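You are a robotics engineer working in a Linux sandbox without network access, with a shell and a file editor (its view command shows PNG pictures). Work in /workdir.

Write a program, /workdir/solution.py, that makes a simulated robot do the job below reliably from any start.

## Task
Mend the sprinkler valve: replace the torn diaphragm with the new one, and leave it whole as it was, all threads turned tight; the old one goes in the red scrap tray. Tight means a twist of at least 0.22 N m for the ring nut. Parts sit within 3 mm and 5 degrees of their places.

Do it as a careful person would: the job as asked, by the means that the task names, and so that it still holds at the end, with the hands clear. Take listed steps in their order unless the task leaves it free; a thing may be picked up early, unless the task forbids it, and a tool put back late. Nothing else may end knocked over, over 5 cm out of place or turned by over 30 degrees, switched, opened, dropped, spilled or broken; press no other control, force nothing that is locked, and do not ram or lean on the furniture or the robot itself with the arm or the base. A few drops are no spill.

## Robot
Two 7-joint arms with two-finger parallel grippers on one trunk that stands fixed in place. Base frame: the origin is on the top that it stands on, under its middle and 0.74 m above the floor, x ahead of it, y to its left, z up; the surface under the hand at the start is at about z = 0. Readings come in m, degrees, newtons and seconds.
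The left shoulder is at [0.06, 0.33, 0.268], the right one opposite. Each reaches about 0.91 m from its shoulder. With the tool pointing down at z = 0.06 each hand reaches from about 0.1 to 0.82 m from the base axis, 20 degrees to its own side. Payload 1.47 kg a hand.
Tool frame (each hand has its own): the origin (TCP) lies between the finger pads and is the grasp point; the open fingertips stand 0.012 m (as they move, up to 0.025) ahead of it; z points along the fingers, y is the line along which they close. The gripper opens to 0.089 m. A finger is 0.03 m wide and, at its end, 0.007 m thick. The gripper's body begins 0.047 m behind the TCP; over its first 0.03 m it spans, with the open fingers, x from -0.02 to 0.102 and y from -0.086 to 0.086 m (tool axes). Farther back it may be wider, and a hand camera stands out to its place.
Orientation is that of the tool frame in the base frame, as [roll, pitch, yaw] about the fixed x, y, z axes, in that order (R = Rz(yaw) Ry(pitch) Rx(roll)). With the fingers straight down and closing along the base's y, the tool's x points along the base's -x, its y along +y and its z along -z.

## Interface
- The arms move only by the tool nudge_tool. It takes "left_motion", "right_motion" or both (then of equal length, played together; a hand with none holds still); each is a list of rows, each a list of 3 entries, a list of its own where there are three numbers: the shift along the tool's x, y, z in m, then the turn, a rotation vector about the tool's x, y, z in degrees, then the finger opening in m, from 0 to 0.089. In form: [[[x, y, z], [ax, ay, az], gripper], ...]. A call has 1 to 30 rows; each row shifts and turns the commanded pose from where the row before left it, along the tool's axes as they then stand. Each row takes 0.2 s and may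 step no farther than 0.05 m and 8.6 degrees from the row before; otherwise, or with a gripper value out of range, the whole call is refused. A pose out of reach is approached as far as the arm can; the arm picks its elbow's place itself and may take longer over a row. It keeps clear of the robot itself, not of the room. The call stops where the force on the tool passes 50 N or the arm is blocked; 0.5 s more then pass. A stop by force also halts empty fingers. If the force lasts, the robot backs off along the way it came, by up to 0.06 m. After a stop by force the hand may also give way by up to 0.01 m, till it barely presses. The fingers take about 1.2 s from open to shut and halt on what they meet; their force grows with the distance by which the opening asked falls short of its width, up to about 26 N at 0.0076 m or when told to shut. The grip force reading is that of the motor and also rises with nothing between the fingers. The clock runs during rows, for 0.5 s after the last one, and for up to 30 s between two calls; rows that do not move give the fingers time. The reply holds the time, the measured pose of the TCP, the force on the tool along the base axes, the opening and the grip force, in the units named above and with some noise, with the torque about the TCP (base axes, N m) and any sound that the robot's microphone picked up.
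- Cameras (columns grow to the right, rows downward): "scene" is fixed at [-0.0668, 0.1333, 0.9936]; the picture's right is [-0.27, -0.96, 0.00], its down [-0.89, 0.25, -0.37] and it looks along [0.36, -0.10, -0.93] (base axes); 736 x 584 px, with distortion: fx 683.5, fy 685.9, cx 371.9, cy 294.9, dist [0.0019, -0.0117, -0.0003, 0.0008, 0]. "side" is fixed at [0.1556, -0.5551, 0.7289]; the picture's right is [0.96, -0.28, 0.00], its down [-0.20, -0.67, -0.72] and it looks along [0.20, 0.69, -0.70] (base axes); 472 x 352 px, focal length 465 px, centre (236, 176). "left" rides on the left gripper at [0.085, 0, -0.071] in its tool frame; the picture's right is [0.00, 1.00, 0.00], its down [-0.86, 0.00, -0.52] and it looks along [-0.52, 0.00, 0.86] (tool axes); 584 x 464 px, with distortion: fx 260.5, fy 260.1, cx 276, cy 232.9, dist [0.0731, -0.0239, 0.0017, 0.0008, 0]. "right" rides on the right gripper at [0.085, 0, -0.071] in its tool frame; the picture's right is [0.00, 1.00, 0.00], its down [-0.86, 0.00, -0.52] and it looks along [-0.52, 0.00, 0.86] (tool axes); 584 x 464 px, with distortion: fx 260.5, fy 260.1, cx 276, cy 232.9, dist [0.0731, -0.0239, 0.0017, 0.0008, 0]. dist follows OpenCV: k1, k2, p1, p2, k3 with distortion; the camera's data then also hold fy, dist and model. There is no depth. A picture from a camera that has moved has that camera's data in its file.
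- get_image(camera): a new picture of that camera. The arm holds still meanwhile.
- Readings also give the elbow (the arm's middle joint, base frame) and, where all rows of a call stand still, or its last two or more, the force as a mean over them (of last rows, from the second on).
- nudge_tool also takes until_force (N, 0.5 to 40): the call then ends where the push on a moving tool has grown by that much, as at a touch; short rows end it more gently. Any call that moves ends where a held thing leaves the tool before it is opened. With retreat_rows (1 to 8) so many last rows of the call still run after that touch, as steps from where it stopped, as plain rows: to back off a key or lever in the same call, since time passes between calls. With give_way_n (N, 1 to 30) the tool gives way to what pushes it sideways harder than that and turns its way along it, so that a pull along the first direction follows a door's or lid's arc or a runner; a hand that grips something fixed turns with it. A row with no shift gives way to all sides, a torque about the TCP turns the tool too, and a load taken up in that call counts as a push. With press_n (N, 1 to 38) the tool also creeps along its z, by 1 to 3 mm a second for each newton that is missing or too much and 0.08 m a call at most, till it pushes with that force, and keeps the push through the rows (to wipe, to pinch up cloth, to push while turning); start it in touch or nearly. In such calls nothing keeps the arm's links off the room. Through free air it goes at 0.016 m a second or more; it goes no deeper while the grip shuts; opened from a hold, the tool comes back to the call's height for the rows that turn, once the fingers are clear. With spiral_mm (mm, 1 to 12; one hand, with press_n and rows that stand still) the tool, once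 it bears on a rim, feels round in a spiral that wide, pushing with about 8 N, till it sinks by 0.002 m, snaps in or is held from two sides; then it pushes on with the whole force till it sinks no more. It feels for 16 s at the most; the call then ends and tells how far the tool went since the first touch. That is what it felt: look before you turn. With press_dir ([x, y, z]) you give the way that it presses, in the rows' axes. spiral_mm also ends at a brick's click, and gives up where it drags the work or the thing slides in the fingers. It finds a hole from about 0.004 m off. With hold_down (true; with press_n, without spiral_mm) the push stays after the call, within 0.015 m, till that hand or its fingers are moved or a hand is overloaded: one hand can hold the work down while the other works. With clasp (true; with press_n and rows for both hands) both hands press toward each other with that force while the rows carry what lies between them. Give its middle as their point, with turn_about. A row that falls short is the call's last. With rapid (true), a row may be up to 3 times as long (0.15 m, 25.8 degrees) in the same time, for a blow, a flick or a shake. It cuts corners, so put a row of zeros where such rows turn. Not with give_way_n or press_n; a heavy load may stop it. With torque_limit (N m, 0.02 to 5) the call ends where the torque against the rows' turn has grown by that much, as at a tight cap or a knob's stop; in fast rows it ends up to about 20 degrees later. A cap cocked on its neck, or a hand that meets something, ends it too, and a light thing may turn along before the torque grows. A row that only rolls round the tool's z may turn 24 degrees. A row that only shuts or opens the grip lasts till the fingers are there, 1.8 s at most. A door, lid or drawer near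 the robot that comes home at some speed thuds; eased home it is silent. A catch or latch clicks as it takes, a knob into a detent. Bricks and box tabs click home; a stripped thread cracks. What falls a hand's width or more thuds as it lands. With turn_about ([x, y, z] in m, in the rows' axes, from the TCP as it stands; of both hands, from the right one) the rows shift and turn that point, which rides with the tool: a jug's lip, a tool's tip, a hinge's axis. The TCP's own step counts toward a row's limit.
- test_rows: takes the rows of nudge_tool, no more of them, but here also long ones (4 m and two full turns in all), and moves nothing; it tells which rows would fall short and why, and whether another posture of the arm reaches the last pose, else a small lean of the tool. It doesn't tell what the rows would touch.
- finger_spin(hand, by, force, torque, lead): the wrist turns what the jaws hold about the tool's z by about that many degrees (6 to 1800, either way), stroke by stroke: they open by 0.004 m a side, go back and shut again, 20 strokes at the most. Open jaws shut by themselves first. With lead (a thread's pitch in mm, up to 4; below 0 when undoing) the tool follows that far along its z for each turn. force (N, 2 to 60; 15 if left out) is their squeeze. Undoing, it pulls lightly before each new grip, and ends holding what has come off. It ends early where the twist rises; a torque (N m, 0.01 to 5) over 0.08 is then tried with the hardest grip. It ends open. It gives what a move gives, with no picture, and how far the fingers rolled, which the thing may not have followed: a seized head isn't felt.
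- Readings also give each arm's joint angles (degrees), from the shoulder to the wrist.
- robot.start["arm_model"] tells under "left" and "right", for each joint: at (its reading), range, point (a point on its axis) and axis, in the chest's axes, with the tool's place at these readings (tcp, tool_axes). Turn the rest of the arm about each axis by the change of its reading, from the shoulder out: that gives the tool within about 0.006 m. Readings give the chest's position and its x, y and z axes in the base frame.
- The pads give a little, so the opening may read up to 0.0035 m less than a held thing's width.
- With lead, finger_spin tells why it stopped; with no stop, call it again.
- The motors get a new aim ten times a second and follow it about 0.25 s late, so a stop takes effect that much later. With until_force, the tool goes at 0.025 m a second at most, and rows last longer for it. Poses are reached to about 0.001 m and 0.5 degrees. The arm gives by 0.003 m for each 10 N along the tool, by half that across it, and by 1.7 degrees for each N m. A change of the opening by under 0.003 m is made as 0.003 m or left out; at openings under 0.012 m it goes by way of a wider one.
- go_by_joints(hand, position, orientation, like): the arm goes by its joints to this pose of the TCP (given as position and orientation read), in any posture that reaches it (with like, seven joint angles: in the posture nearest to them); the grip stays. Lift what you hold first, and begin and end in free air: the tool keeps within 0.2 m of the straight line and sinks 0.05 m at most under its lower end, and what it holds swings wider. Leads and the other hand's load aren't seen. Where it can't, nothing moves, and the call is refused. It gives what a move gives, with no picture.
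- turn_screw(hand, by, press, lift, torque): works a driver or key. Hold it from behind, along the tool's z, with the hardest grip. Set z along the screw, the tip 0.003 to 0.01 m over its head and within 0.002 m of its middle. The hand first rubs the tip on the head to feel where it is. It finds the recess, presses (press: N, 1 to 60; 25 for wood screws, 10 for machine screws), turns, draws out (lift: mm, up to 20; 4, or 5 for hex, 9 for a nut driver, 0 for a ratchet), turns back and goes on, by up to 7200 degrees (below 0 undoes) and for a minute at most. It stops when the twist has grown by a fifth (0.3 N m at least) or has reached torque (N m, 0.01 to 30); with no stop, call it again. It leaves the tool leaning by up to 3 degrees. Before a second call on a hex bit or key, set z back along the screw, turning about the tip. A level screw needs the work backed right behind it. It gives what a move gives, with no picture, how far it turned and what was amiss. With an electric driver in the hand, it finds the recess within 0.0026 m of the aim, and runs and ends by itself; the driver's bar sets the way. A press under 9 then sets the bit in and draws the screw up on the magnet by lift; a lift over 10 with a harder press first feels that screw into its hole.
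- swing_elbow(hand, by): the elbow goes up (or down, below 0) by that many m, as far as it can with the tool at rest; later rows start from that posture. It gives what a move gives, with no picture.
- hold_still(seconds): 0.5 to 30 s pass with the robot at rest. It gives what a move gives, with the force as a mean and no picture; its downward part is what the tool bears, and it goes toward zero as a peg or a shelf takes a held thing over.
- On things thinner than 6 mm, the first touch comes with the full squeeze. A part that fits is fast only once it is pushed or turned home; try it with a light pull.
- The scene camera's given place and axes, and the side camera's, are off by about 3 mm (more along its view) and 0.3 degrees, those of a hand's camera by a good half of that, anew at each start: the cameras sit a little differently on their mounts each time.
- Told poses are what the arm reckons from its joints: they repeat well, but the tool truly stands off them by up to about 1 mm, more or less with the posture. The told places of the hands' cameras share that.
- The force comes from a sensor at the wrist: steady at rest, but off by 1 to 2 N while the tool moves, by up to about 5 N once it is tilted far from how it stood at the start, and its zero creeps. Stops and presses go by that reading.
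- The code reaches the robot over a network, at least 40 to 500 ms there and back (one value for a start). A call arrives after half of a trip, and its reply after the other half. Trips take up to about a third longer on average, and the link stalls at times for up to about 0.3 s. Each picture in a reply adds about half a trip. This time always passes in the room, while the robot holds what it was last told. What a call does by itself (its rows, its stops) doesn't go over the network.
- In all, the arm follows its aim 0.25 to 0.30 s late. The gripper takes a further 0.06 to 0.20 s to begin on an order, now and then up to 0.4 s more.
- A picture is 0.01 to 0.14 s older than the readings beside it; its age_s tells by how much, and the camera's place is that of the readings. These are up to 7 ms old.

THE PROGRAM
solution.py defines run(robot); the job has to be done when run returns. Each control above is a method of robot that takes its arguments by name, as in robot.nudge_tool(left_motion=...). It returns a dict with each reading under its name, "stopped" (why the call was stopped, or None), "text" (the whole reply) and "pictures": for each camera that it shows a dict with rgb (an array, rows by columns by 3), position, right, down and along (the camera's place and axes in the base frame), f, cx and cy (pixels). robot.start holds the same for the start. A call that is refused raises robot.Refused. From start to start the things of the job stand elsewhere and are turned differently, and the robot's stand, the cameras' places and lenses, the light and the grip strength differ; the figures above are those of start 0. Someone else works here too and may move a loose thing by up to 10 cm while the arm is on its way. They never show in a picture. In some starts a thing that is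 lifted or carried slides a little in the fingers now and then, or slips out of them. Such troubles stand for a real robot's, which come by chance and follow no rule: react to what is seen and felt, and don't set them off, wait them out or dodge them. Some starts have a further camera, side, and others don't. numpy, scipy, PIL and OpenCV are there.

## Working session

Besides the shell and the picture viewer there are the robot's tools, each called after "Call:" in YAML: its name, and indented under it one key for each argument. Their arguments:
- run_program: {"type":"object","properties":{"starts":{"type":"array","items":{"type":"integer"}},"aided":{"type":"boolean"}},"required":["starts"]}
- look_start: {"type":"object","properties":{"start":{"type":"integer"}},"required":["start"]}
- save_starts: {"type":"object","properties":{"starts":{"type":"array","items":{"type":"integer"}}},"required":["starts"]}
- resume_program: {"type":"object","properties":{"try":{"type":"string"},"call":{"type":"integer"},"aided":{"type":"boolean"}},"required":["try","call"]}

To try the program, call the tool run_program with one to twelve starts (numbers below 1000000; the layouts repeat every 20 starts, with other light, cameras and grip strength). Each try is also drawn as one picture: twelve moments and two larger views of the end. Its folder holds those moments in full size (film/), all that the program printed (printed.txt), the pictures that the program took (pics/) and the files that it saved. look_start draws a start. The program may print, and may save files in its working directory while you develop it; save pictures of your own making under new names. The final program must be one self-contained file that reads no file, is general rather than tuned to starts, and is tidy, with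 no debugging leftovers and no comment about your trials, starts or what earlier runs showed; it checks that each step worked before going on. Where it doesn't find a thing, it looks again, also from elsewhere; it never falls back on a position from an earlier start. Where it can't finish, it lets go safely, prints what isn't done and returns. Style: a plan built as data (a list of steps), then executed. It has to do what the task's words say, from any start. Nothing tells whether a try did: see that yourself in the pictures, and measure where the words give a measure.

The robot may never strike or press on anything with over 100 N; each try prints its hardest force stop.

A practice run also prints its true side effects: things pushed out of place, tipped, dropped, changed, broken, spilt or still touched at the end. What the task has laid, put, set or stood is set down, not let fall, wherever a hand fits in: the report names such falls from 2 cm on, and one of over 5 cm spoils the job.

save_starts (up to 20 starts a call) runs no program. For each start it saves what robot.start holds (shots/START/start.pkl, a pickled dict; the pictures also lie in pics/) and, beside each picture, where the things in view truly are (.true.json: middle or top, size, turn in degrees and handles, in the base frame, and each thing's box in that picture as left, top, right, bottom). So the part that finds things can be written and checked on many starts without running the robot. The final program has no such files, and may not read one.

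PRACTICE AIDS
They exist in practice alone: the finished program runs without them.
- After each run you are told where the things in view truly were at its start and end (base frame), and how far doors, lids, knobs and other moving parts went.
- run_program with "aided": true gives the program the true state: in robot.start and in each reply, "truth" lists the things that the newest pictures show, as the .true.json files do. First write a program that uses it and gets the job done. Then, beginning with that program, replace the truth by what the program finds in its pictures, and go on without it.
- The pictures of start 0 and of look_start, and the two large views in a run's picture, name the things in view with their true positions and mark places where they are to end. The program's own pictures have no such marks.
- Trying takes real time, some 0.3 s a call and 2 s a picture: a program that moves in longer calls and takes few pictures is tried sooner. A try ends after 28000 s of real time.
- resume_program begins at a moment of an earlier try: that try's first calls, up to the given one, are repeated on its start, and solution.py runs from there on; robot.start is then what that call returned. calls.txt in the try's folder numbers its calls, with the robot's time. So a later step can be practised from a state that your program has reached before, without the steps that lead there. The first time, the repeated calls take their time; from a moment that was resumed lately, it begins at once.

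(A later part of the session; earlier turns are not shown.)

```bash
cd /workdir && sed -n 860,1280p mend.py
```

```text
        goal = self.approach(goals, 0.02, part.grip.opening)
        if not goal:
            raise Retry("the hand cannot get over the valve")
        part.fallen |= self.feel_down(goal)
        return goal

    def grips(self, part, barely):
        """The poses from which the hand could take a part on the table, the best first."""
        hand, along = self.hand, azimuth(-part.axes[:, 2])
        headings = hand.headings(part.place, part.heading)
        if part.lying:
            if not (barely or part.endwise or part is self.things["torn diaphragm"]):
                yield from self.with_room(self.righting_grips(part), part.grip.opening, part)
            skews = (90, 70, -70, 45, -45) if part.endwise else (0, 20, -20)
            headings = [heading for skew in skews for heading in hand.headings(part.place, along + skew, 180)]
        offsets = (0.0, 0.007, -0.007, 0.013, -0.013) if part.endwise else (0.0,)
        for lean in (0, 20, -20, 32, -32):
            goals = [self.grip_pose(part, heading, lean, offset) for heading in headings for offset in offsets]
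            yield from self.with_room(goals, part.grip.opening, part, barely)

    def righting_grips(self, part):
        """Poses that take a lying part from its top end, so that leaning the other way stands it up."""
        upside_down = part.axes[2, 2] < -0.9
        headings = self.hand.headings(part.place, azimuth(-part.axes[:, 2]), 30 if upside_down else 360)
        return [self.grip_pose(part, heading, RIGHTING_LEANS[0], 0.015) for heading in headings]

    def reach_for(self, part):
        """Bring the open fingers down around a part on the table, looking again on the way."""
        hands = sorted(self.hands, key=lambda hand: hand is not self.hand)
        for hand, barely, endwise in itertools.product(hands, (False, True), sorted({False, part.lying})):
            self.use(hand)
            part.endwise = endwise
            goal = self.approach(self.grips(part, barely), 0.05, part.grip.opening)
            if goal:
                break
        else:
            self.use(self.main)
            part.misses.append(part.middle())
            part.lost = True
            raise Retry("no hand can get at it")
        expected = replace(part)
        seen = self.spot(part, hand.view())
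        shift = part.middle() - expected.middle()
        alike = abs(part.axes[:, 2] @ expected.axes[:, 2]) > 0.9
        if part.fallen and (not seen or 0.006 * (not part.misses) <= np.linalg.norm(shift) < 0.025):
            shift = np.zeros(3)     # what rests on something seems to shift when it is seen aslant
        elif not (seen and alike and np.linalg.norm(shift) < 0.006):
            raise Retry("it is not where it was")
        part.place, part.axes, part.lost = expected.place + shift, expected.axes, False
        goal = goal._replace(place=goal.place + shift)
        blocked = self.feel_down(goal)
        if not part.fallen:
            quality, place, _ = hand.view().fit(part.shape, part.place, part.axes)
            if blocked or quality < 0.3 or np.linalg.norm(place - part.place) > 0.004:
                part.lost = part.fallen = True
                hand.follow([goal.raised(0.05)], step=0.01)
                raise Retry("it is not between the fingers")
            if not goal.lean:
                self.centre_in_fingers(part, goal)
        return goal

    def centre_in_fingers(self, part, goal):
        """Where there is room, squeeze the part once crosswise, which brings it to the middle of the pads."""
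        hand = self.hand
        for angle in sorted((90, -90), key=lambda angle: angle * (goal.heading - hand.outward(goal.place))):
            sweep = between(goal, goal._replace(heading=goal.heading + angle), 1.0, 10.0)
            if len(self.with_room(sweep, part.grip.opening, part)) == len(sweep) and hand.reaches(sweep[-1:]):
                hand.roll_to(sweep[-1])
                if hand.grip(part):
                    part.place = part.place + hand.axes[:, 1] * FLAT * (hand.axes[:, 1] @ (hand.place - part.place))
                hand.set_opening(part.grip.opening)
                hand.roll_to(goal)
                return

    def let_go(self, rise=0.045):
        """Open the fingers on a part that has been set down, and rise from it."""
        hand, part = self.hand, self.hand.load
        hand.set_opening(part.grip.opening)
        axes, hand.load = hand.load_pose()[1], None
        part.axes = turn("z", azimuth(axes[:, 0])) if axes[2, 2] > 0.5 else axes
        hand.follow([hand.pose.raised(rise)], step=0.015)

    def free_spots(self, part):
        """Places with room for the part, within easy reach, those near the hand first."""
        radius = np.abs(corners_of(part.shape)[:, 0]).max()
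        heights = self.heights(0.0)
        room, headroom = depth_inside(heights == 0) - radius, depth_inside(heights < 0.07)
        usable = (room > 0.02) & (GRID[..., 0] > 0.1) & (distance_from(np.zeros(3)) > 0.15)
        for hand in self.hands:
            distance = distance_from(SHOULDERS[hand.name])
            usable &= (distance > 0.26) & (distance < 0.64) if hand in (self.main, self.hand) else distance > 0.2
        lanes = [np.linspace(self.valve.place, thing.place, 8) for thing in (self.tray, self.things["new diaphragm"])]
        aside = np.min([distance_from(point) for point in np.vstack(lanes)], axis=0)
        cost = (distance_from(self.hand.place) - 4 * np.minimum(room, 0.06) - 2 * np.minimum(headroom, 0.14)
                - 2 * np.minimum(aside, 0.07) - 2 * np.minimum(distance_from(self.valve.place), 0.2))
        cost[~usable] = np.inf
        obstacles = self.table.heights(self.solids(), 0.008)
        while np.isfinite(cost.min()):
            place = GRID[np.unravel_index(np.argmin(cost), cost.shape)]
            cost[distance_from(place) < 0.03] = np.inf
            straight = Pose(place + 0.03 * UP, 0.0)     # as the main hand will take it again
            if lowest(obstacles, self.main.arm_points(straight), straight) < straight.place[2]:
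                yield place

    def put_poses(self, part):
        """Poses that set the load on a free spot. What stays lying is laid so that it can be stood up from there."""
        hand = self.hand
        for place in self.free_spots(part):
            goals = [self.put_pose(place, heading) for heading in hand.headings(place)]
            goals = [goal for goal in goals if hand.at_ease(goal)
                     and ((goal.axes() @ hand.load_axes)[2, 2] > 0.5 or self.can_right(part, goal))]
            yield from self.with_room(goals, part.grip.opening)[:3]

    def can_right(self, part, goal):
        hand = self.hand
        laid = replace(part, place=goal.place + goal.axes() @ hand.load_foot, axes=goal.axes() @ hand.load_axes,
                       endwise=False)
        grips = [grip.raised(0.002) for grip in self.righting_grips(laid)
                 if 15 < abs(grip.heading - hand.outward(grip.place)) < 65 and hand.at_ease(grip)]
        return any(hand.reaches([grip.raised(0.1), grip]) for grip in self.with_room(grips, laid.grip.opening))

    def put_down(self, part):
        """Set the held part on a free spot of the table."""
        hand = self.hand
        goal = self.approach(self.put_poses(part), 0.02, part.grip.opening)
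        if not goal:
            raise GiveUp("there is no free spot for it")
        if hand.lower(goal) > part.play:
            self.table.bare &= distance_from(goal.place) > 0.04
            self.table.top = self.table.top & (distance_from(goal.place) > 0.04)
            raise Retry("something is in the way on the table")
        part.place, part.heading, part.misses = hand.load_pose()[0] * FLAT, goal.heading, []
        self.let_go()
        seen = self.spot(part, hand.view())
        part.fallen = not seen or part.lying
        if not seen:
            raise Retry("it does not stand where it was put")

    # The steps of the plan

    def survey(self):
        """Find the valve, the tray and the new diaphragm, map the table, and choose the hand for the work."""
        def overviews():
            yield View(self.robot.start["pictures"]["scene"])
            for hand in self.hands:
                self.rest(hand)
            yield self.scene()
            for hand in self.hands:
                for x, y, twist in ((0.28, 0.12, 120), (0.28, -0.1, 120), (0.3, -0.1, 20), (0.2, -0.1, -70)):
                    place = np.array([x, y * hand.side, 0.38])
                    route = [Pose(place, hand.outward(place) - hand.side * twist)]
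                    if hand.reaches(route):
                        hand.follow(route)
                        yield hand.view()
                self.rest(hand)

        wanted = [self.valve, self.tray, self.things["new diaphragm"]]
        for count, view in enumerate(overviews(), 1):
            for thing in wanted:
                if thing.lost:
                    self.spot(thing, view)
            self.table.add(view, ROBOT + self.solids())
            if count > 1 and not any(thing.lost for thing in wanted):
                break
        else:
            raise GiveUp("the valve, the tray and the new diaphragm were not all found")
        self.put_valve_at(self.valve.place)

        def ease(hand):
            distances = [np.linalg.norm(thing.place - SHOULDERS[hand.name]) for thing in wanted]
            valve, tray, new = (min(distance - 0.2, 0.75 - distance) for distance in distances)
            return min(valve, tray, max(new, 0.025))

        self.main = self.hand = max(self.hands, key=ease)
        for hand in self.hands:
            if count > 2:
                self.rest(hand)

    def next_stroke(self):
        """The next stroke in turn that the hand can make at any height over the valve, clear of the other arm."""
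        hand, nut = self.hand, self.nut
        to_other = next(SHOULDERS[other.name] for other in self.hands if other is not hand) - self.valve.place
        margin = 0.015 * to_other / np.linalg.norm(to_other)
        for twists in itertools.islice(self.strokes, len(STROKES)):
            first, last = hand.outward(nut.place) + np.array(twists)
            sweep = [self.grip_pose(nut, heading).raised(0.02) for heading in np.linspace(first, last, 16)]
            ends = [Pose(sweep[0].place + margin, heading) for heading in (last, first)]
            routes = [[ends[0].at(hand.place[2])] + [end.raised(rise) for end in ends]
                      for rise in (-0.02, 0.01, 0.04, 0.07)]
            if len(self.with_room(sweep, 0.089, nut)) == len(sweep) and all(map(hand.reaches, routes)):
                return first, last
        raise GiveUp("there is no room to turn the nut")

    def centre_on_valve(self):
        """Look at the valve from two sides, feel its axis by gripping the nut, and calibrate the camera on it."""
        hand, nut = self.hand, self.nut
        self.stroke = first, last = self.next_stroke()
        sightings = []
        for heading in (last, first):
            if not self.approach([self.grip_pose(nut, heading)], 0.085, 0.08):
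                raise Retry("the hand cannot get over the valve")
            view = hand.view()
            quality, place, _ = view.fit(VALVE_TOP, self.valve.place, reach=0.022)
            if quality < 0.45:
                raise Retry("the valve does not show clearly")
            sightings.append((place[:2], hand.axes[:2, :2]))
            self.table.add(view, ROBOT + self.solids())
        equations = np.vstack([np.hstack([np.eye(2), axes]) for _, axes in sightings])
        axis = np.linalg.solve(equations, np.concatenate([place for place, _ in sightings]))[:2]
        self.put_valve_at(np.append(axis, 0.0))
        touches = []
        for heading in (first + 90, first):
            goal = self.grip_pose(nut, heading)
            hand.roll_to(goal.at(hand.pose.place[2]))
            if hand.follow([goal], step=0.004, until_force=6) or not hand.grip(nut):
                hand.set_opening(0.08)
                raise Retry("the fingers did not close on the nut")
            touches.append((hand.axes[:2, 1], hand.axes[:2, 1] @ hand.place[:2]))
            hand.set_opening(nut.grip.opening)
        axis = np.linalg.solve(*map(np.array, zip(*touches)))
        self.put_valve_at(np.append(axis, 0.0))
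        hand.camera_shift[:2] += np.mean([axes.T @ (axis - place) for place, axes in sightings], axis=0)

    def turn_nut(self, start, end, limit):
        """One stroke on the nut, following its thread. Tells whether the twist reached the limit."""
        hand, nut = self.hand, self.nut
        hand.set_opening(nut.grip.opening)
        hand.roll_to(self.grip_pose(nut, start))
        if not hand.grip(nut):
            hand.set_opening(nut.grip.opening)
            raise Retry("the fingers did not close on the nut")
        goal = self.grip_pose(nut, end).raised(PITCH * (end - start) / 360)
        limited = hand.follow([goal], torque_limit=limit)
        height = nut.place[2] + PITCH * (hand.pose.heading - start) / 360
        nut.place = self.valve.place + np.clip(height, NUT_TIGHT_AT, nut.seat) * UP
        return limited

    def unscrew(self, nut):
        """Turn the nut stroke by stroke until it follows a light pull."""
        hand, (first, last) = self.hand, self.stroke
        if not nut.seated:
            return
        if hand.place[2] > 0.12:
            nut.fallen = False
            self.reach_into_valve(nut)
            if nut.fallen:
                raise Retry("the fingers did not get down around it")
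        for _ in range(math.ceil(MOST_TURNING / (last - first))):
            self.turn_nut(first, last, 1.5)
            start, weight = hand.pose, hand.force[2]
            held = hand.follow([start.raised(0.004)], step=0.001, until_force=6) or hand.force[2] < weight - 3
            if not held and not hand.follow([start.raised(0.016)], step=0.002, until_force=6):
                nut.place = hand.place - (nut.grip.tips + fingertip(nut.grip.width)) * UP
                hand.take_up(nut)
                return
            hand.follow([start], step=0.002, until_force=20)
        raise GiveUp("the nut does not come off")

    def set_aside(self, part):
        self.take(part)
        self.put_down(part)

    def scrap(self, part):
        """Set a part down in the tray."""
        tray = self.tray
        if part.lost:
            self.seek(part)
            if part.place[2] < 0.03 and np.all(abs(tray.axes.T @ (part.place - tray.place))[:2] < [0.042, 0.032]):
                return
        self.take(part)
        hand = self.hand
        if tray.lost:
            self.seek(tray)
        middle = tray.place + TRAY_FLOOR * UP
        goals = [self.put_pose(middle, heading) for heading in hand.headings(middle)]
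        goal = self.approach(self.with_room(goals, part.grip.opening, tray), 0.07, part.grip.opening)
        if not goal:
            self.put_down(part)
            self.use(next(other for other in self.hands if other is not hand))
            raise Retry("this hand cannot reach the tray")
        if not self.spot(tray, hand.view()) or np.linalg.norm((tray.place - middle) * FLAT) > 0.015:
            raise Retry("the tray is not where it was")
        middle = tray.place + TRAY_FLOOR * UP
        goal = self.put_pose(middle, goal.heading)
        hand.follow([goal.raised(0.04)], step=0.02)
        gap = hand.lower(goal)
        if gap > part.play or hand.view().share("red", middle, 0.028) < 0.8:
            hand.follow([goal.raised(0.07)], step=0.01)
            self.spot(tray, hand.view())
            raise Retry("it did not come down inside the tray")
        part.place = hand.load_pose()[0] - gap * UP
        self.let_go()
        if hand.view().fit(part.shape, part.place, part.axes)[0] < 0.4:
            part.lost = part.fallen = True
            raise Retry("it does not show in the tray")

    def insert(self, part):
        """Put a part in its seat on the valve. If it keeps refusing, the part under it is put in afresh."""
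        under = self.under.get(part)
        if under and not under.seated:
            self.insert(under)
        self.take(part)
        if self.hand is not self.main or self.hand.pose.lean or part.fallen:
            self.put_down(part)
            self.use(self.main)
            raise Retry("it has to be taken anew, straight and by the main hand")
        hand, seat = self.hand, self.valve.place + part.seat * UP
        heading = hand.pose.heading
        if part is self.things["bonnet"]:       # it goes back turned as it was
            heading = nearest_turn(heading - azimuth(hand.load_pose()[1][:, 0]), np.mean(self.stroke))
        goals = [self.put_pose(seat, heading) for heading in self.valve_headings(heading)]
        goal = self.approach(goals, 0.02, part.grip.opening)
        if not goal:
            raise Retry("the hand cannot get over the valve")
        gap = hand.lower(goal, beyond=0.008)
        if not -0.006 < gap < 0.0025 and not (0 < gap < 0.013 and hand.feel_in()):
            hand.follow([hand.pose.raised(0.035)], step=0.005)
            self.put_down(part)
            part.refusals += 1
            if under and part.refusals % 3 == 0:
                under.fallen = True
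                self.set_aside(under)
            raise Retry("it did not sink into its seat")
        part.place, part.seated = seat, True
        self.let_go(0.0 if part is self.nut else 0.045)

    def screw_on(self, nut):
        """Set the nut on its thread and turn it until the wrist feels that it is tight."""
        if not nut.seated or nut.place[2] > nut.seat - 0.0005:
            self.insert(nut)
        first, last = self.stroke
        for _ in range(math.ceil(MOST_TURNING / (last - first))):
            if self.turn_nut(last, first, 0.25) and self.nut_is_tight():
                if nut.place[2] < NUT_TIGHT_AT + PITCH:
                    return
                break
        self.unscrew(nut)
        self.put_down(nut)
        raise Retry("the nut did not run down its thread")

    def nut_is_tight(self):
        hand = self.hand
        hand.set_opening(self.nut.grip.opening)
        hand.roll_to(self.grip_pose(self.nut, np.mean(self.stroke)))
        reply = hand.read(self.robot.finger_spin(hand=hand.name, by=60, force=25, lead=1000 * PITCH, torque=TIGHT))
        hand.find_aim([hand.pose])
        hand.opening = min(hand.width, 0.089)
        return "rose to the torque" in reply["text"]

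    def withdraw(self):
        """Take the hand away, and see that the valve is whole."""
        hand = self.hand
        hand.set_opening(0.08)
        hand.follow([self.grip_pose(self.nut, hand.pose.heading).raised(0.085)], step=0.02)
        quality, place, _ = hand.view().fit(VALVE_TOP, self.valve.place)
        hand.follow([hand.pose.at(0.3)])
        if quality < 0.45 or np.linalg.norm(place - self.valve.place) > 0.003:
            raise GiveUp("the closed valve does not look as it did")

    def empty_hand(self):
        if self.hand.load:
            self.put_down(self.hand.load)

    def clear_hand(self):
        """Open the fingers and rise; what is still held is first lowered until it bears."""
        hand = self.hand
        if hand.load:
            hand.lower(hand.pose.at(0.03))
            self.let_go(0.0)
        hand.set_opening(max(hand.opening, min(hand.width + 0.015, 0.089)))
        hand.follow([hand.pose.at(max(0.3, hand.place[2]))])

    # Doing a step until it has worked

    def do(self, action, name=None):
        trouble = None
        for _ in range(ATTEMPTS):
            try:
                if isinstance(trouble, Stuck):
                    self.shunned += [self.goal] if self.goal else []
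                    trouble.hand.back_out()
                return getattr(self, action)(*([self.things[name]] if name else []))
            except Retry as error:
                trouble = error
                print(f"{describe(action, name)}: {trouble}; trying again")
        raise GiveUp(trouble)


def describe(action, name):
    return f"{action.replace('_', ' ')} {name or ''}".strip()


def run(robot):
    job = Job(robot)
    for index, step in enumerate(PLAN):
        try:
            job.do(*step)
        except Exception as trouble:    # whatever stops the job, the hand is first emptied and taken away
            for action in ("empty_hand", "clear_hand"):
                with contextlib.suppress(GiveUp, robot.Refused):
                    job.do(action)
            print(f"Stopped at '{describe(*step)}': {trouble}.")
            print("Not done: " + ", ".join(describe(*rest) for rest in PLAN[index:]) + ".")
            return
    print("The valve is mended and tight, and the torn diaphragm is in the scrap tray.")
```

```bash
cd /workdir && cat shim.py && cat ts.sh tt.sh && cut -c1-260 runs/041_start132/trace.txt | head -90
```

```text
# ---- debug shim (not part of the final program)
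_clean_run = run
def _r(x, n=4): return np.round(np.array(x, float), n).tolist()
class _Spy:
    def __init__(s, robot):
        s.robot, s.start, s.Refused, s.n, s.clock, s.pics, s.truth = robot, robot.start, robot.Refused, 0, 0, 0, {}
    def __getattr__(s, name):
        f = getattr(s.robot, name)
        def call(**k):
            s.n += 1
            try: r = f(**k)
            except Exception as e:
                print('      #%d %s REFUSED %s' % (s.n, name, e)); raise
            s.clock = r.get('clock', s.clock)
            for t in r.get('truth', []):
                if 'centre' in t: s.truth[t['name']] = t
            if name == 'test_rows':
                if 'every row' not in r['text']: print('      #%d test %s' % (s.n, ' '.join(r['text'].split())[:170]))
            elif name == 'get_image':
                print('      #%d pic %s' % (s.n, k['camera']), [(t['name'][-8:], t['centre'], t['tilt']) for t in r.get('truth', []) if 'centre' in t and t['name'] != 'leaflet'])
            else:
                h = k.get('hand') or ('left' if 'left_motion' in k else 'right')
                rows = k.get(h + '_motion', [])
                ex = [l for l in r['text'].split('\n') if l.strip() and not l.startswith(('clock', 'left', 'right', 'chest', 'stopped', 'truth'))]
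                print('      #%d t%.0f %s %dr %s p%s w%.4f F%s Tz%.2f j4,7 %s %s %s' % (s.n, s.clock, h[0], len(rows), {a: b for a, b in k.items() if 'motion' not in a} or '', r[h + '_position'], r[h + '_grip_width'], r[h + '_wrist_force'], r[h + '_torque'][2], [round(r[h + '_joint angles'][i]) for i in (3, 6)], (r['stopped'] or '')[:75], str(ex)[:300] if ex else ''))
            return r
        return call
def _trace(cls, name, show):
    f = getattr(cls, name)
    def g(self, *a, **k):
        r = f(self, *a, **k); print('   ', name, show(self, r, *a)); return r
    setattr(cls, name, g)
def _name(job, t): return [n for n, x in job.things.items() if x is t][0]
def _setup():
    _trace(Job, 'spot', lambda s, r, t, v: (_name(s, t), r, None if t.place is None else _r(t.place)))
    _trace(Job, 'approach', lambda s, r, *a: r and (s.hand.name, _r(r.place), round(r.heading), round(r.heading - s.hand.outward(r.place)), r.lean))
    _trace(Hand, 'lower', lambda s, r, g, *a: ('gap %.1f' % (1000 * r), 'xy err', _r(1000 * (s.place - g.place)[:2], 1), 'foot', None if s.load_foot is None else _r(1000 * s.load_foot, 1)))
    _trace(Job, 'centre_on_valve', lambda s, r: (s.main.name, _r(s.valve.place), 'cam', _r(1000 * s.main.camera_shift, 1), _r(s.stroke, 0)))
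    fit, search = View.fit, View.search
    def fit2(self, *a, **k):
        r = fit(self, *a, **k)
        if not getattr(self, 'busy', 0): print('    fit Q%.2f' % r[0], _r(r[1]), 'shift', _r(1000 * (r[1] - a[1]), 1))
        return r
    def search2(self, thing, *a):
        self.busy = 1; r = search(self, thing, *a); self.busy = 0
        print('    search', thing.colour, [('%.2f' % x[0], _r(x[1], 3), _r(x[2][:, 2], 1)) for x in sorted(r, key=lambda x: -x[0])[:3]]); return r
    View.fit, View.search = fit2, search2
    do = Job.do
    def do2(self, *a):
        print('STEP', a, 'call', self.robot.n, 't', self.robot.clock)
        try: return do(self, *a)
        finally:
            if a[0] in ('centre_on_valve', 'scrap'):
                cv2.imwrite('map_%s.png' % a[0], cv2.resize(np.uint8(255 * np.sqrt(self.heights(0.0) / 0.28))[::-1, ::-1], None, fx=2, fy=2))
    Job.do = do2
def run(robot):
    import traceback, io, contextlib
    _setup()
    out = io.StringIO()
    try:
        with contextlib.redirect_stdout(out):
            try: _clean_run(_Spy(robot))
            except Exception: print('CRASH', traceback.format_exc())
    finally:
        open('trace.txt', 'w').write(out.getvalue())
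        L = out.getvalue().split('\n')
        if 'CRASH' in out.getvalue(): print('\n'.join(L[-8:]))
        else: print('\n'.join(l[:150] for l in L if l and not l.startswith((' ', 'STEP'))))
#!/bin/sh
# ts.sh RUN from-regex nlines [name-regex] : very short trace
sed -n "/$2/,\$p" runs/$1/trace.txt | grep -v " test " | python3 -c "
import sys,re
name='${4:-zzz}'
for l in sys.stdin:
    l=l.rstrip()
    m=re.match(r' *#(\d+) pic (\w+) (.*)',l)
    if m:
        l='#%s pic %s %s'%(m[1],m[2][0],[t[1:] for t in eval(m[3]) if re.search(name,t[0])])
    l=re.sub(r'stopped in row (\d+).*',r'STOP\1',l).replace('j4,7 ','').replace(', ',',').replace(',[0.0,0.0,1.0]','').replace(\"{'until_force': \",'{uf').replace('; trying again','')
    l=re.sub(r' Tz\S+','',l)
    print(l.strip()[:${5:-150}])
" | head -$3
#!/bin/sh
# tt.sh RUN 'from-regex' nlines : short trace
sed -n "/$2/,\$p" runs/$1/trace.txt | sed -E "s/\('rap tray[^)]*\)//; s/stopped in row ([0-9]+).*/STOP \1/; s/j4,7 //; s/\{'until_force': ([0-9]+)\}/uf\1/; s/\{'torque_limit': ([0-9.]+)\}/tl\1/; s/^ +/ /; s/, \[0.0, 0.0, 1.0\]//g; s/, /,/g" | cut -c1-${4:-170} | head -$3
STEP ('survey', None) call 0 t 0
    search green [('0.49', [0.237, 0.218, 0.0], [0.0, 0.0, 1.0])]
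    spot ('valve', True, [0.2375, 0.2175, 0.0])
    search red [('0.97', [0.3, -0.054, 0.0], [0.0, 0.0, 1.0]), ('0.97', [0.3, -0.054, 0.0], [0.0, 0.0, 1.0]), ('0.97', [0.3, -0.054, 0.0], [0.0, 0.0, 1.0])]
    spot ('tray', True, [0.3004, -0.0536, 0.0])
    search blue [('1.04', [0.335, 0.151, 0.0], [0.0, 0.0, 1.0])]
    spot ('new diaphragm', True, [0.3354, 0.1514, 0.0])
      #1 t4 l 8r  p[0.2795, 0.4997, 0.3992] w0.0889 F[-0.1, -0.3, 0.1] Tz0.00 j4,7 [120, 83]  
      #2 t8 r 18r  p[0.2874, -0.503, 0.4009] w0.0889 F[-0.1, -0.2, 0.0] Tz0.00 j4,7 [119, -77]  
      #3 pic scene []
STEP ('centre_on_valve', None) call 3 t 8.5
      #4 test right hand would fall short: row 3, 4, 5 (row 3: the arm would meet the other arm; short by 0.232 m and 0.0 degrees; another posture of the arm reaches the last pose)
      #5 test right hand would fall short: row 2, 3 (row 2: the arm would meet the other arm; short by 0.124 m and 0.0 degrees; another posture of the arm reaches the last pose)
      #6 test right hand would fall short: row 3, 4 (row 3: the arm would meet the other arm; short by 0.131 m and 0.0 degrees; another posture of the arm reaches the last pose)
      #7 test right hand would fall short: row 2, 3, 4 (row 2: the arm would meet the other arm; short by 0.199 m and 0.0 degrees; another posture of the arm reaches the last pose)
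      #8 test right hand would fall short: row 3, 4, 5 (row 3: the arm would meet the other arm; short by 0.207 m and 0.0 degrees; another posture of the arm reaches the last pose)
      #9 test right hand would fall short: row 2, 3, 4 (row 2: the arm would meet the other arm; short by 0.193 m and 0.0 degrees; another posture of the arm reaches the last pose)
      #10 test right hand would fall short: row 2, 3 (row 2: the arm would meet the other arm; short by 0.212 m and 0.0 degrees; another posture of the arm reaches the last pose)
      #11 test right hand would fall short: row 3, 4 (row 3: the arm would meet the other arm; short by 0.207 m and 0.0 degrees; another posture of the arm reaches the last pose)
STEP ('empty_hand',) call 11 t 8.5
STEP ('clear_hand',) call 11 t 8.5
      #12 t11 r 1r  p[0.2882, -0.5015, 0.4009] w0.0889 F[0.1, 0.4, 0.0] Tz0.00 j4,7 [119, -76]  
      #13 t12 r 1r  p[0.2882, -0.5015, 0.4009] w0.0889 F[0.1, 0.3, 0.0] Tz0.00 j4,7 [119, -76]  
Stopped at 'centre on valve': there is no room to turn the nut.
Not done: centre on valve, unscrew ring nut, set aside ring nut, set aside bonnet, set aside spring, scrap torn diaphragm, insert new diaphragm, insert spring, insert bonnet, screw on ring nut, withdraw.
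```

```bash
cd /workdir && grep -n "def centre_on_valve" -A32 old_mend_033.py; ls runs | grep -E "start(12|32|52|112|132|152|172)$"; for r in 035_start112 037_start132 030_start52; do echo == $r; head -40 runs/$r/trace.txt | cut -c1-230 | sed -n '11,40p'; done
```

```text
1028:    def centre_on_valve(self):
1029-        """Look at the valve from two sides, feel its axis by gripping the nut, and calibrate the camera on it."""
1030-        hand, nut = self.hand, self.nut
1031-        outward = hand.outward(nut.place)
1032-        for low, high in ((-112, 112), (-135, 45), (-45, 135), (-70, 70), (-135, -15), (15, 135)):
1033-            sweep = [self.grip_pose(nut, outward + twist) for twist in np.linspace(low, high, 16)]
1034-            if (len(self.with_room([pose.raised(0.02) for pose in sweep], 0.089, nut)) == len(sweep)
1035-                    and hand.reaches([sweep[-1].at(hand.place[2]), sweep[-1], sweep[0]])):
1036-                break
1037-        else:
1038-            raise GiveUp("there is no room to turn the nut")
1039-        self.stroke = first, last = outward + low, outward + high
1040-        sightings = []
1041-        for heading in (last, first):
1042-            if not self.approach([self.grip_pose(nut, heading)], 0.085, 0.08):
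1043-                raise Retry("the hand cannot get over the valve")
1044-            view = hand.view()
1045-            quality, place, _ = view.fit(VALVE_TOP, self.valve.place, reach=0.022)
1046-            if quality < 0.45:
1047-                raise Retry("the valve does not show clearly")
1048-            sightings.append((place[:2], hand.axes[:2, :2]))
1049-            self.table.add(view, ROBOT + self.solids())
1050-        equations = np.vstack([np.hstack([np.eye(2), axes]) for _, axes in sightings])
1051-        axis = np.linalg.solve(equations, np.concatenate([place for place, _ in sightings]))[:2]
1052-        self.put_valve_at(np.append(axis, 0.0))
1053-        touches = []
1054-        for heading in (first + 90, first):
1055-            goal = self.grip_pose(nut, heading)
1056-            hand.roll_to(goal.at(hand.pose.place[2]))
1057-            if hand.follow([goal], step=0.004, until_force=6) or not hand.grip(nut):
1058-                hand.set_opening(0.08)
1059-                raise Retry("the fingers did not close on the nut")
1060-            touches.append((hand.axes[:2, 1], hand.axes[:2, 1] @ hand.place[:2]))
014_start12
016_start12
017_start12
019_start12
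022_start32
028_start12
030_start52
033_start112
034_start112
035_start112
037_start132
039_start12
040_start12
041_start132
041_start152
041_start172
== 035_start112
STEP ('centre_on_valve', None) call 3 t 8.9
      #4 test right hand would fall short: row 3, 4, 5, 6, 7 (row 3: the arm would meet the other arm; short by 0.151 m and 0.0 degrees; another posture of the arm reaches the last pos
      #5 test right hand would fall short: row 2, 3 (row 2: the arm would meet the other arm; short by 0.149 m and 0.0 degrees; another posture of the arm reaches the last pose)
      #6 test right hand would fall short: row 3, 4 (row 3: the arm would meet the other arm; short by 0.145 m and 0.0 degrees; another posture of the arm reaches the last pose)
      #9 t17 r 30r  p[0.2457, 0.0481, 0.0806] w0.0799 F[0.0, 0.0, -0.1] Tz0.00 j4,7 [138, -20]  
      #10 t20 r 12r  p[0.2329, 0.2266, 0.1823] w0.0799 F[0.1, 0.1, -0.1] Tz0.01 j4,7 [93, -18]  
    approach ('right', [0.2332, 0.2277, 0.0983], 98, 25, 0.0)
      #11 pic right [('iaphragm', [0.327, 0.154, 0.014], 0), ('e bonnet', [0.23, 0.22, 0.107], 0), ('ring nut', [0.23, 0.22, 0.082], 0), ('rap tray', [0.29, -0.05, 0.013], 0)]
    fit Q0.81 [0.2298, 0.2183, 0.0] shift [-3.4, -9.4, 0.0]
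      #12 test right hand would fall short: row 3, 4, 5, 6, 7, 8, 9, 10, 11, 12, 13, 14, 15, 16 (row 3: the arm would meet the other arm; short by 0.007 m and 7.0 degrees; another postu
      #14 t26 r 26r  p[0.2327, 0.2275, 0.1828] w0.0799 F[0.3, 0.1, -0.2] Tz0.01 j4,7 [93, 125]  
    approach ('right', [0.2332, 0.2277, 0.0983], -52, -125, 0.0)
      #15 pic right [('iaphragm', [0.327, 0.154, 0.014], 0), ('e bonnet', [0.23, 0.22, 0.107], 0), ('ring nut', [0.23, 0.22, 0.082], 0), ('rap tray', [0.29, -0.05, 0.013], 0)]
    fit Q0.78 [0.2284, 0.2225, 0.0] shift [-4.8, -5.3, 0.0]
      #16 t28 r 7r {'torque_limit': 1.0} p[0.2295, 0.2202, 0.1827] w0.0799 F[0.1, 0.2, 0.1] Tz0.00 j4,7 [95, 43]  
      #17 t34 r 22r {'until_force': 6} p[0.2297, 0.2196, 0.0988] w0.0799 F[-0.1, 0.0, -0.1] Tz0.01 j4,7 [98, 8]  
      #18 t36 r 1r  p[0.2292, 0.2201, 0.0992] w0.0589 F[-0.8, 2.8, 0.0] Tz-0.02 j4,7 [98, 8]  
      #19 t38 r 1r  p[0.2294, 0.22, 0.0988] w0.0749 F[0.1, 0.0, -0.1] Tz0.01 j4,7 [97, 9]  
      #20 t40 r 6r {'torque_limit': 1.0} p[0.2304, 0.2203, 0.0991] w0.0749 F[0.1, 0.0, -0.2] Tz0.01 j4,7 [98, 99]  
      #21 t40 r 1r {'until_force': 6} p[0.2294, 0.2198, 0.0991] w0.0749 F[0.2, 0.0, -0.1] Tz0.00 j4,7 [98, 98]  
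      #22 t42 r 1r  p[0.2299, 0.2204, 0.0993] w0.0589 F[-0.2, -1.1, 2.4] Tz0.00 j4,7 [98, 98]  
      #23 t44 r 1r  p[0.2295, 0.2201, 0.0987] w0.0752 F[0.3, 0.1, -0.1] Tz0.01 j4,7 [98, 98]  
    centre_on_valve ('right', [0.2298, 0.2205, 0.0], 'cam', [2.3, 0.2, 0.0], [-52.0, 98.0])
STEP ('unscrew', 'ring nut') call 23 t 43.7
      #24 t45 r 2r {'torque_limit': 1.0} p[0.2295, 0.2202, 0.0987] w0.0752 F[0.2, 0.1, -0.2] Tz0.01 j4,7 [98, 98]  
      #25 t47 r 1r  p[0.2299, 0.2204, 0.099] w0.0589 F[-0.3, -0.6, 2.4] Tz0.01 j4,7 [98, 98]  
      #26 t51 r 19r {'torque_limit': 1.5} p[0.2298, 0.2207, 0.1001] w0.0589 F[0.1, 0.4, 0.0] Tz-0.01 j4,7 [100, -40]  
      #27 t53 r 5r {'until_force': 6} p[0.2298, 0.2207, 0.1001] w0.0589 F[0.0, 0.0, -0.5] Tz0.01 j4,7 [100, -39] stopped in row 5 (right hand): the force on the tool changed by as much as  
      #28 t54 r 1r {'until_force': 20} p[0.2298, 0.2207, 0.1001] w0.0589 F[0.0, 0.0, -0.2] Tz0.00 j4,7 [100, -39]  
      #29 t55 r 1r  p[0.2298, 0.2207, 0.1001] w0.0752 F[0.1, 0.1, -0.1] Tz0.02 j4,7 [100, -39]  
== 037_start132
STEP ('centre_on_valve', None) call 3 t 8.7
      #5 test right hand would fall short: row 20, 21 (row 20: the arm would meet the other arm; short by 0.011 m and 2.0 degrees; another posture of the arm reaches the last pose)
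      #6 test right hand would fall short: row 17 (row 17: the arm would meet the other arm; short by 0.017 m and 5.0 degrees; another posture of the arm reaches the last pose)
      #7 test right hand would fall short: row 17 (row 17: the arm would meet the other arm; short by 0.009 m and 0.0 degrees; another posture of the arm reaches the last pose)
    approach None
centre on valve: the hand cannot get over the valve; trying again
      #9 test right hand would fall short: row 20, 21 (row 20: the arm would meet the other arm; short by 0.011 m and 2.0 degrees; another posture of the arm reaches the last pose)
      #10 test right hand would fall short: row 17 (row 17: the arm would meet the other arm; short by 0.017 m and 5.0 degrees; another posture of the arm reaches the last pose)
      #11 test right hand would fall short: row 17 (row 17: the arm would meet the other arm; short by 0.009 m and 0.0 degrees; another posture of the arm reaches the last pose)
    approach None
centre on valve: the hand cannot get over the valve; trying again
      #13 test right hand would fall short: row 20, 21 (row 20: the arm would meet the other arm; short by 0.011 m and 2.0 degrees; another posture of the arm reaches the last pose)
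      #14 test right hand would fall short: row 17 (row 17: the arm would meet the other arm; short by 0.017 m and 5.0 degrees; another posture of the arm reaches the last pose)
      #15 test right hand would fall short: row 17 (row 17: the arm would meet the other arm; short by 0.009 m and 0.0 degrees; another posture of the arm reaches the last pose)
    approach None
centre on valve: the hand cannot get over the valve; trying again
      #17 test right hand would fall short: row 20, 21 (row 20: the arm would meet the other arm; short by 0.011 m and 2.0 degrees; another posture of the arm reaches the last pose)
      #18 test right hand would fall short: row 17 (row 17: the arm would meet the other arm; short by 0.017 m and 5.0 degrees; another posture of the arm reaches the last pose)
      #19 test right hand would fall short: row 17 (row 17: the arm would meet the other arm; short by 0.009 m and 0.0 degrees; another posture of the arm reaches the last pose)
    approach None
centre on valve: the hand cannot get over the valve; trying again
      #21 test right hand would fall short: row 20, 21 (row 20: the arm would meet the other arm; short by 0.011 m and 2.0 degrees; another posture of the arm reaches the last pose)
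      #22 test right hand would fall short: row 17 (row 17: the arm would meet the other arm; short by 0.017 m and 5.0 degrees; another posture of the arm reaches the last pose)
      #23 test right hand would fall short: row 17 (row 17: the arm would meet the other arm; short by 0.009 m and 0.0 degrees; another posture of the arm reaches the last pose)
    approach None
centre on valve: the hand cannot get over the valve; trying again
      #25 test right hand would fall short: row 20, 21 (row 20: the arm would meet the other arm; short by 0.011 m and 2.0 degrees; another posture of the arm reaches the last pose)
      #26 test right hand would fall short: row 17 (row 17: the arm would meet the other arm; short by 0.017 m and 5.0 degrees; another posture of the arm reaches the last pose)
      #27 test right hand would fall short: row 17 (row 17: the arm would meet the other arm; short by 0.009 m and 0.0 degrees; another posture of the arm reaches the last pose)
    approach None
== 030_start52
STEP ('centre_on_valve', None) call 3 t 9.8
      #4 test right hand would fall short: row 3, 4, 5 (row 3: the arm would meet the other arm; short by 0.154 m and 0.0 degrees; another posture of the arm reaches the last pose)
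      #7 t18 r 30r  p[0.2486, 0.0735, 0.081] w0.0801 F[0.1, -0.3, 0.0] Tz0.00 j4,7 [133, -32]  
      #8 t21 r 12r  p[0.238, 0.2273, 0.1815] w0.0801 F[0.0, -0.1, 0.0] Tz0.00 j4,7 [92, -35]  
    approach ('right', [0.2349, 0.2284, 0.0983], 118, 45, 0.0)
      #9 pic right []
    fit Q0.83 [0.2297, 0.2188, 0.0] shift [-5.2, -9.6, 0.0]
      #11 t28 r 28r  p[0.238, 0.2271, 0.1822] w0.0801 F[-0.2, 0.0, 0.0] Tz0.00 j4,7 [92, 135]  
    approach ('right', [0.2349, 0.2284, 0.0983], -62, -135, 0.0)
      #12 pic right []
    fit Q0.78 [0.2293, 0.2198, 0.0] shift [-5.6, -8.6, 0.0]
      #13 t30 r 8r {'torque_limit': 1.0} p[0.2311, 0.2187, 0.1821] w0.0801 F[0.1, -0.1, 0.1] Tz-0.02 j4,7 [95, 50]  
      #14 t35 r 22r {'until_force': 6} p[0.2311, 0.2188, 0.0988] w0.0801 F[-0.2, -0.1, 0.1] Tz0.00 j4,7 [101, 51]  
      #15 t37 r 1r  p[0.2303, 0.2197, 0.0992] w0.0588 F[-1.7, 2.1, 1.8] Tz-0.03 j4,7 [101, 51]  
      #16 t39 r 1r  p[0.2314, 0.2187, 0.0989] w0.0751 F[0.0, -0.2, 0.1] Tz-0.01 j4,7 [101, 51]  
      #17 t41 r 6r {'torque_limit': 1.0} p[0.2303, 0.2191, 0.0993] w0.0751 F[0.2, -0.2, 0.1] Tz0.00 j4,7 [101, 135]  
      #18 t42 r 1r {'until_force': 6} p[0.2301, 0.2191, 0.0983] w0.0751 F[-0.1, -0.2, 0.1] Tz0.00 j4,7 [101, 135]  
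      #19 t44 r 1r  p[0.2304, 0.2192, 0.0985] w0.0588 F[0.0, -0.2, 0.0] Tz-0.01 j4,7 [101, 135]  
      #20 t45 r 1r  p[0.2304, 0.2192, 0.0985] w0.0748 F[-0.1, -0.1, -0.1] Tz0.00 j4,7 [101, 135]  
    centre_on_valve ('right', [0.2302, 0.2196, 0.0], 'cam', [0.5, 0.1, 0.0], [-62.0, 118.0])
STEP ('unscrew', 'ring nut') call 20 t 44.8
      #21 t46 r 2r {'torque_limit': 1.0} p[0.2304, 0.2192, 0.0985] w0.0748 F[0.2, -0.2, 0.0] Tz0.00 j4,7 [101, 135]  
      #22 t48 r 1r  p[0.2303, 0.2194, 0.0985] w0.0588 F[0.1, -0.4, 0.2] Tz-0.01 j4,7 [101, 135]  
      #23 t53 r 23r {'torque_limit': 1.5} p[0.2298, 0.2204, 0.1001] w0.0588 F[-0.1, 3.1, -2.2] Tz-0.05 j4,7 [100, -32]  
      #24 t55 r 5r {'until_force': 6} p[0.2298, 0.2204, 0.1001] w0.0588 F[-0.3, 2.7, -0.5] Tz-0.04 j4,7 [100, -32] stopped in row 5 (right hand): the force on the tool changed by as much as  
      #25 t56 r 1r {'until_force': 20} p[0.2298, 0.2204, 0.1001] w0.0588 F[-0.6, 2.7, -0.7] Tz-0.02 j4,7 [100, -32]  
      #26 t57 r 1r  p[0.2305, 0.2191, 0.0998] w0.0748 F[0.3, -0.1, -0.3] Tz0.00 j4,7 [100, -32]  
      #27 t60 r 10r {'torque_limit': 1.0} p[0.2308, 0.2199, 0.1004] w0.0748 F[0.0, 0.2, -0.3] Tz0.00 j4,7 [100, 135]  
      #28 t62 r 1r  p[0.2303, 0.2195, 0.1002] w0.0588 F[-0.2, 0.0, 0.4] Tz-0.01 j4,7 [100, 135]  
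      #29 t67 r 23r {'torque_limit': 1.5} p[0.2297, 0.2203, 0.1018] w0.0588 F[-1.4, 2.0, -0.4] Tz-0.03 j4,7 [100, -32]  
```

```bash
cd /workdir && for r in runs/041_* runs/037_* runs/030_* runs/029_*; do [ -f $r/trace.txt ] && echo $r $(grep "centre_on_valve ('" $r/trace.txt) $(sed -n '/STEP (.centre_on/,/STEP (.unscrew/p' $r/trace.txt | grep -c " test "); done; sed -n '/STEP (.centre_on/,/STEP (.unscrew/p' runs/041_start150/trace.txt | cut -c1-220
```

```text
runs/041_start131 centre_on_valve ('left', [0.2803, 0.0699, 0.0], 'cam', [-1.3, -1.6, 0.0], [-160.0, 64.0]) 0
runs/041_start132 8
runs/041_start133 centre_on_valve ('left', [0.3797, 0.1203, 0.0], 'cam', [-0.9, -0.6, 0.0], [-145.0, 79.0]) 0
runs/041_start134 centre_on_valve ('left', [0.3301, 0.1202, 0.0], 'cam', [1.8, -0.5, 0.0], [-151.0, 73.0]) 0
runs/041_start135 centre_on_valve ('left', [0.2291, 0.0702, 0.0], 'cam', [-1.0, 2.1, 0.0], [-168.0, 56.0]) 0
runs/041_start136 centre_on_valve ('left', [0.3298, 0.1202, 0.0], 'cam', [-1.6, -1.3, 0.0], [-150.0, 74.0]) 0
runs/041_start137 centre_on_valve ('left', [0.18, 0.0701, 0.0], 'cam', [-1.7, -0.6, 0.0], [-177.0, 47.0]) 0
runs/041_start138 centre_on_valve ('left', [0.2298, 0.0702, 0.0], 'cam', [0.8, -0.3, 0.0], [-170.0, 54.0]) 0
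runs/041_start139 centre_on_valve ('left', [0.2796, 0.0703, 0.0], 'cam', [0.5, -0.9, 0.0], [-161.0, 63.0]) 0
runs/041_start150 centre_on_valve ('right', [0.2299, 0.1699, 0.0], 'cam', [-0.9, 2.4, 0.0], [-55.0, 95.0]) 3
runs/041_start152 8
runs/041_start172 8
runs/037_start120 centre_on_valve ('left', [0.33, 0.12, 0.0], 'cam', [0.8, -0.5, 0.0], [-149.0, 75.0]) 0
runs/037_start121 centre_on_valve ('left', [0.2303, 0.0202, 0.0], 'cam', [-0.4, -1.7, 0.0], [-172.0, 52.0]) 0
runs/037_start122 centre_on_valve ('left', [0.38, 0.12, 0.0], 'cam', [-0.2, 0.5, 0.0], [-146.0, 78.0]) 0
runs/037_start123 centre_on_valve ('left', [0.2297, 0.1194, 0.0], 'cam', [-1.0, -0.2, 0.0], [-162.0, 62.0]) 0
runs/037_start124 centre_on_valve ('left', [0.23, 0.0701, 0.0], 'cam', [-1.2, 1.0, 0.0], [-169.0, 55.0]) 0
runs/037_start125 centre_on_valve ('left', [0.3805, 0.1201, 0.0], 'cam', [2.8, -1.0, 0.0], [-145.0, 79.0]) 0
runs/037_start126 centre_on_valve ('left', [0.3304, 0.1203, 0.0], 'cam', [1.8, 0.7, 0.0], [-151.0, 73.0]) 0
runs/037_start127 centre_on_valve ('left', [0.2302, 0.1691, 0.0], 'cam', [0.3, 2.0, 0.0], [-154.0, 70.0]) 0
runs/037_start128 centre_on_valve ('left', [0.2306, 0.0699, 0.0], 'cam', [1.2, 0.7, 0.0], [-169.0, 55.0]) 0
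runs/037_start129 centre_on_valve ('left', [0.2808, 0.1197, 0.0], 'cam', [3.4, 2.0, 0.0], [-156.0, 68.0]) 0
runs/037_start130 centre_on_valve ('right', [0.2298, 0.1706, 0.0], 'cam', [-0.7, -0.3, 0.0], [-41.0, 183.0]) 1
runs/037_start132 48
runs/030_start52 centre_on_valve ('right', [0.2302, 0.2196, 0.0], 'cam', [0.5, 0.1, 0.0], [-62.0, 118.0]) 1
runs/030_start53 centre_on_valve ('left', [0.38, 0.1202, 0.0], 'cam', [1.8, -2.0, 0.0], [-145.0, 79.0]) 0
runs/030_start54 centre_on_valve ('left', [0.3306, 0.1202, 0.0], 'cam', [-1.0, -0.8, 0.0], [-151.0, 73.0]) 0
runs/030_start55 centre_on_valve ('left', [0.2298, 0.0711, 0.0], 'cam', [0.3, 0.4, 0.0], [-169.0, 55.0]) 0
runs/030_start56 centre_on_valve ('left', [0.3295, 0.1205, 0.0], 'cam', [-0.3, -0.1, 0.0], [-150.0, 74.0]) 0
runs/030_start57 centre_on_valve ('left', [0.1801, 0.0702, 0.0], 'cam', [-0.7, -0.1, 0.0], [-175.0, 49.0]) 0
runs/030_start58 centre_on_valve ('left', [0.2301, 0.0705, 0.0], 'cam', [-0.3, 0.6, 0.0], [-168.0, 56.0]) 0
runs/030_start59 centre_on_valve ('left', [0.2801, 0.0703, 0.0], 'cam', [0.4, -0.4, 0.0], [-162.0, 62.0]) 0
runs/030_start61 centre_on_valve ('left', [0.2295, 0.0209, 0.0], 'cam', [0.1, -0.6, 0.0], [-174.0, 50.0]) 0
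runs/030_start63 centre_on_valve ('left', [0.2298, 0.1199, 0.0], 'cam', [-0.6, -0.8, 0.0], [-163.0, 61.0]) 0
runs/030_start70 centre_on_valve ('right', [0.2292, 0.1706, 0.0], 'cam', [1.2, 1.0, 0.0], [-41.0, 183.0]) 0
runs/030_start77 centre_on_valve ('left', [0.1801, 0.0699, 0.0], 'cam', [0.2, -0.7, 0.0], [-176.0, 48.0]) 0
runs/029_start40 centre_on_valve ('left', [0.3302, 0.1198, 0.0], 'cam', [0.3, -1.3, 0.0], [-149.0, 75.0]) 0
runs/029_start41 centre_on_valve ('left', [0.23, 0.0201, 0.0], 'cam', [-2.3, -1.1, 0.0], [-174.0, 50.0]) 0
runs/029_start42 centre_on_valve ('left', [0.3801, 0.1202, 0.0], 'cam', [0.1, 1.6, 0.0], [-145.0, 79.0]) 0
runs/029_start43 centre_on_valve ('left', [0.2299, 0.1198, 0.0], 'cam', [1.1, -0.6, 0.0], [-162.0, 62.0]) 0
runs/029_start44 centre_on_valve ('left', [0.2296, 0.0703, 0.0], 'cam', [0.6, 0.8, 0.0], [-169.0, 55.0]) 0
runs/029_start45 centre_on_valve ('left', [0.38, 0.1203, 0.0], 'cam', [-1.4, 2.0, 0.0], [-145.0, 79.0]) 0
runs/029_start46 centre_on_valve ('left', [0.33, 0.1201, 0.0], 'cam', [-2.0, -1.2, 0.0], [-149.0, 75.0]) 0
runs/029_start47 centre_on_valve ('left', [0.2298, 0.1701, 0.0], 'cam', [0.9, -1.8, 0.0], [-156.0, 68.0]) 0
runs/029_start48 centre_on_valve ('left', [0.2305, 0.07, 0.0], 'cam', [2.0, 0.2, 0.0], [-169.0, 55.0]) 0
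runs/029_start49 centre_on_valve ('left', [0.2799, 0.1202, 0.0], 'cam', [-1.1, -1.9, 0.0], [-155.0, 69.0]) 0
runs/029_start50 centre_on_valve ('right', [0.2296, 0.1697, 0.0], 'cam', [2.1, 1.9, 0.0], [-41.0, 183.0]) 1
runs/029_start51 centre_on_valve ('left', [0.2794, 0.0707, 0.0], 'cam', [-1.6, -0.1, 0.0], [-161.0, 63.0]) 0
STEP ('centre_on_valve', None) call 3 t 7.6
      #6 test right hand would fall short: row 4, 5 (row 4: the arm would meet the other arm; short by 0.0 m and 88.0 degrees; another posture of the arm reaches the last pose)
      #7 test right hand would fall short: row 2, 3 (row 2: the arm would meet the other arm; short by 0.131 m and 0.0 degrees; another posture of the arm reaches the last pose)
      #10 test right hand would fall short: row 4, 5 (row 4: the arm would meet the other arm; short by 0.0 m and 43.0 degrees; another posture of the arm reaches the last pose)
      #16 t16 r 30r  p[0.2551, -0.0522, 0.1551] w0.0800 F[0.2, 0.1, 0.1] Tz0.00 j4,7 [149, -40]  
      #17 t20 r 14r  p[0.238, 0.1681, 0.182] w0.0800 F[-0.3, 0.1, 0.2] Tz0.00 j4,7 [107, -14]  
    approach ('right', [0.2375, 0.1678, 0.0983], 95, 25, 0.0)
      #18 pic right []
    fit Q0.79 [0.2275, 0.1705, 0.0] shift [-10.1, 2.7, 0.0]
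      #20 t26 r 24r  p[0.2378, 0.1685, 0.1827] w0.0800 F[0.1, 0.0, 0.0] Tz0.00 j4,7 [108, 129]  
    approach ('right', [0.2375, 0.1678, 0.0983], -55, -125, 0.0)
      #21 pic right []
    fit Q0.81 [0.2325, 0.1706, 0.0] shift [-5.1, 2.8, 0.0]
      #22 t28 r 7r {'torque_limit': 1.0} p[0.231, 0.1701, 0.1826] w0.0800 F[-0.1, 0.3, 0.0] Tz0.00 j4,7 [108, 43]  
      #23 t33 r 22r {'until_force': 6} p[0.2298, 0.1702, 0.0988] w0.0800 F[-0.1, 0.4, 0.5] Tz0.00 j4,7 [113, 47]  
      #24 t35 r 1r  p[0.2302, 0.1701, 0.0991] w0.0588 F[0.4, 0.2, 0.9] Tz-0.01 j4,7 [113, 47]  
      #25 t36 r 1r  p[0.2301, 0.1701, 0.099] w0.0748 F[0.1, 0.5, 0.7] Tz0.00 j4,7 [113, 47]  
      #26 t38 r 6r {'torque_limit': 1.0} p[0.2304, 0.1697, 0.0985] w0.0748 F[0.1, 0.3, 0.1] Tz0.00 j4,7 [113, 131]  
      #27 t39 r 1r {'until_force': 6} p[0.2304, 0.1702, 0.099] w0.0748 F[0.0, 0.3, 0.0] Tz0.00 j4,7 [114, 132]  
      #28 t41 r 1r  p[0.23, 0.1698, 0.0989] w0.0588 F[0.0, 0.1, 0.1] Tz0.01 j4,7 [114, 131]  
      #29 t42 r 1r  p[0.23, 0.1698, 0.0989] w0.0752 F[-0.1, 0.3, 0.1] Tz0.00 j4,7 [114, 131]  
    centre_on_valve ('right', [0.2299, 0.1699, 0.0], 'cam', [-0.9, 2.4, 0.0], [-55.0, 95.0])
STEP ('unscrew', 'ring nut') call 29 t 42.1
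```

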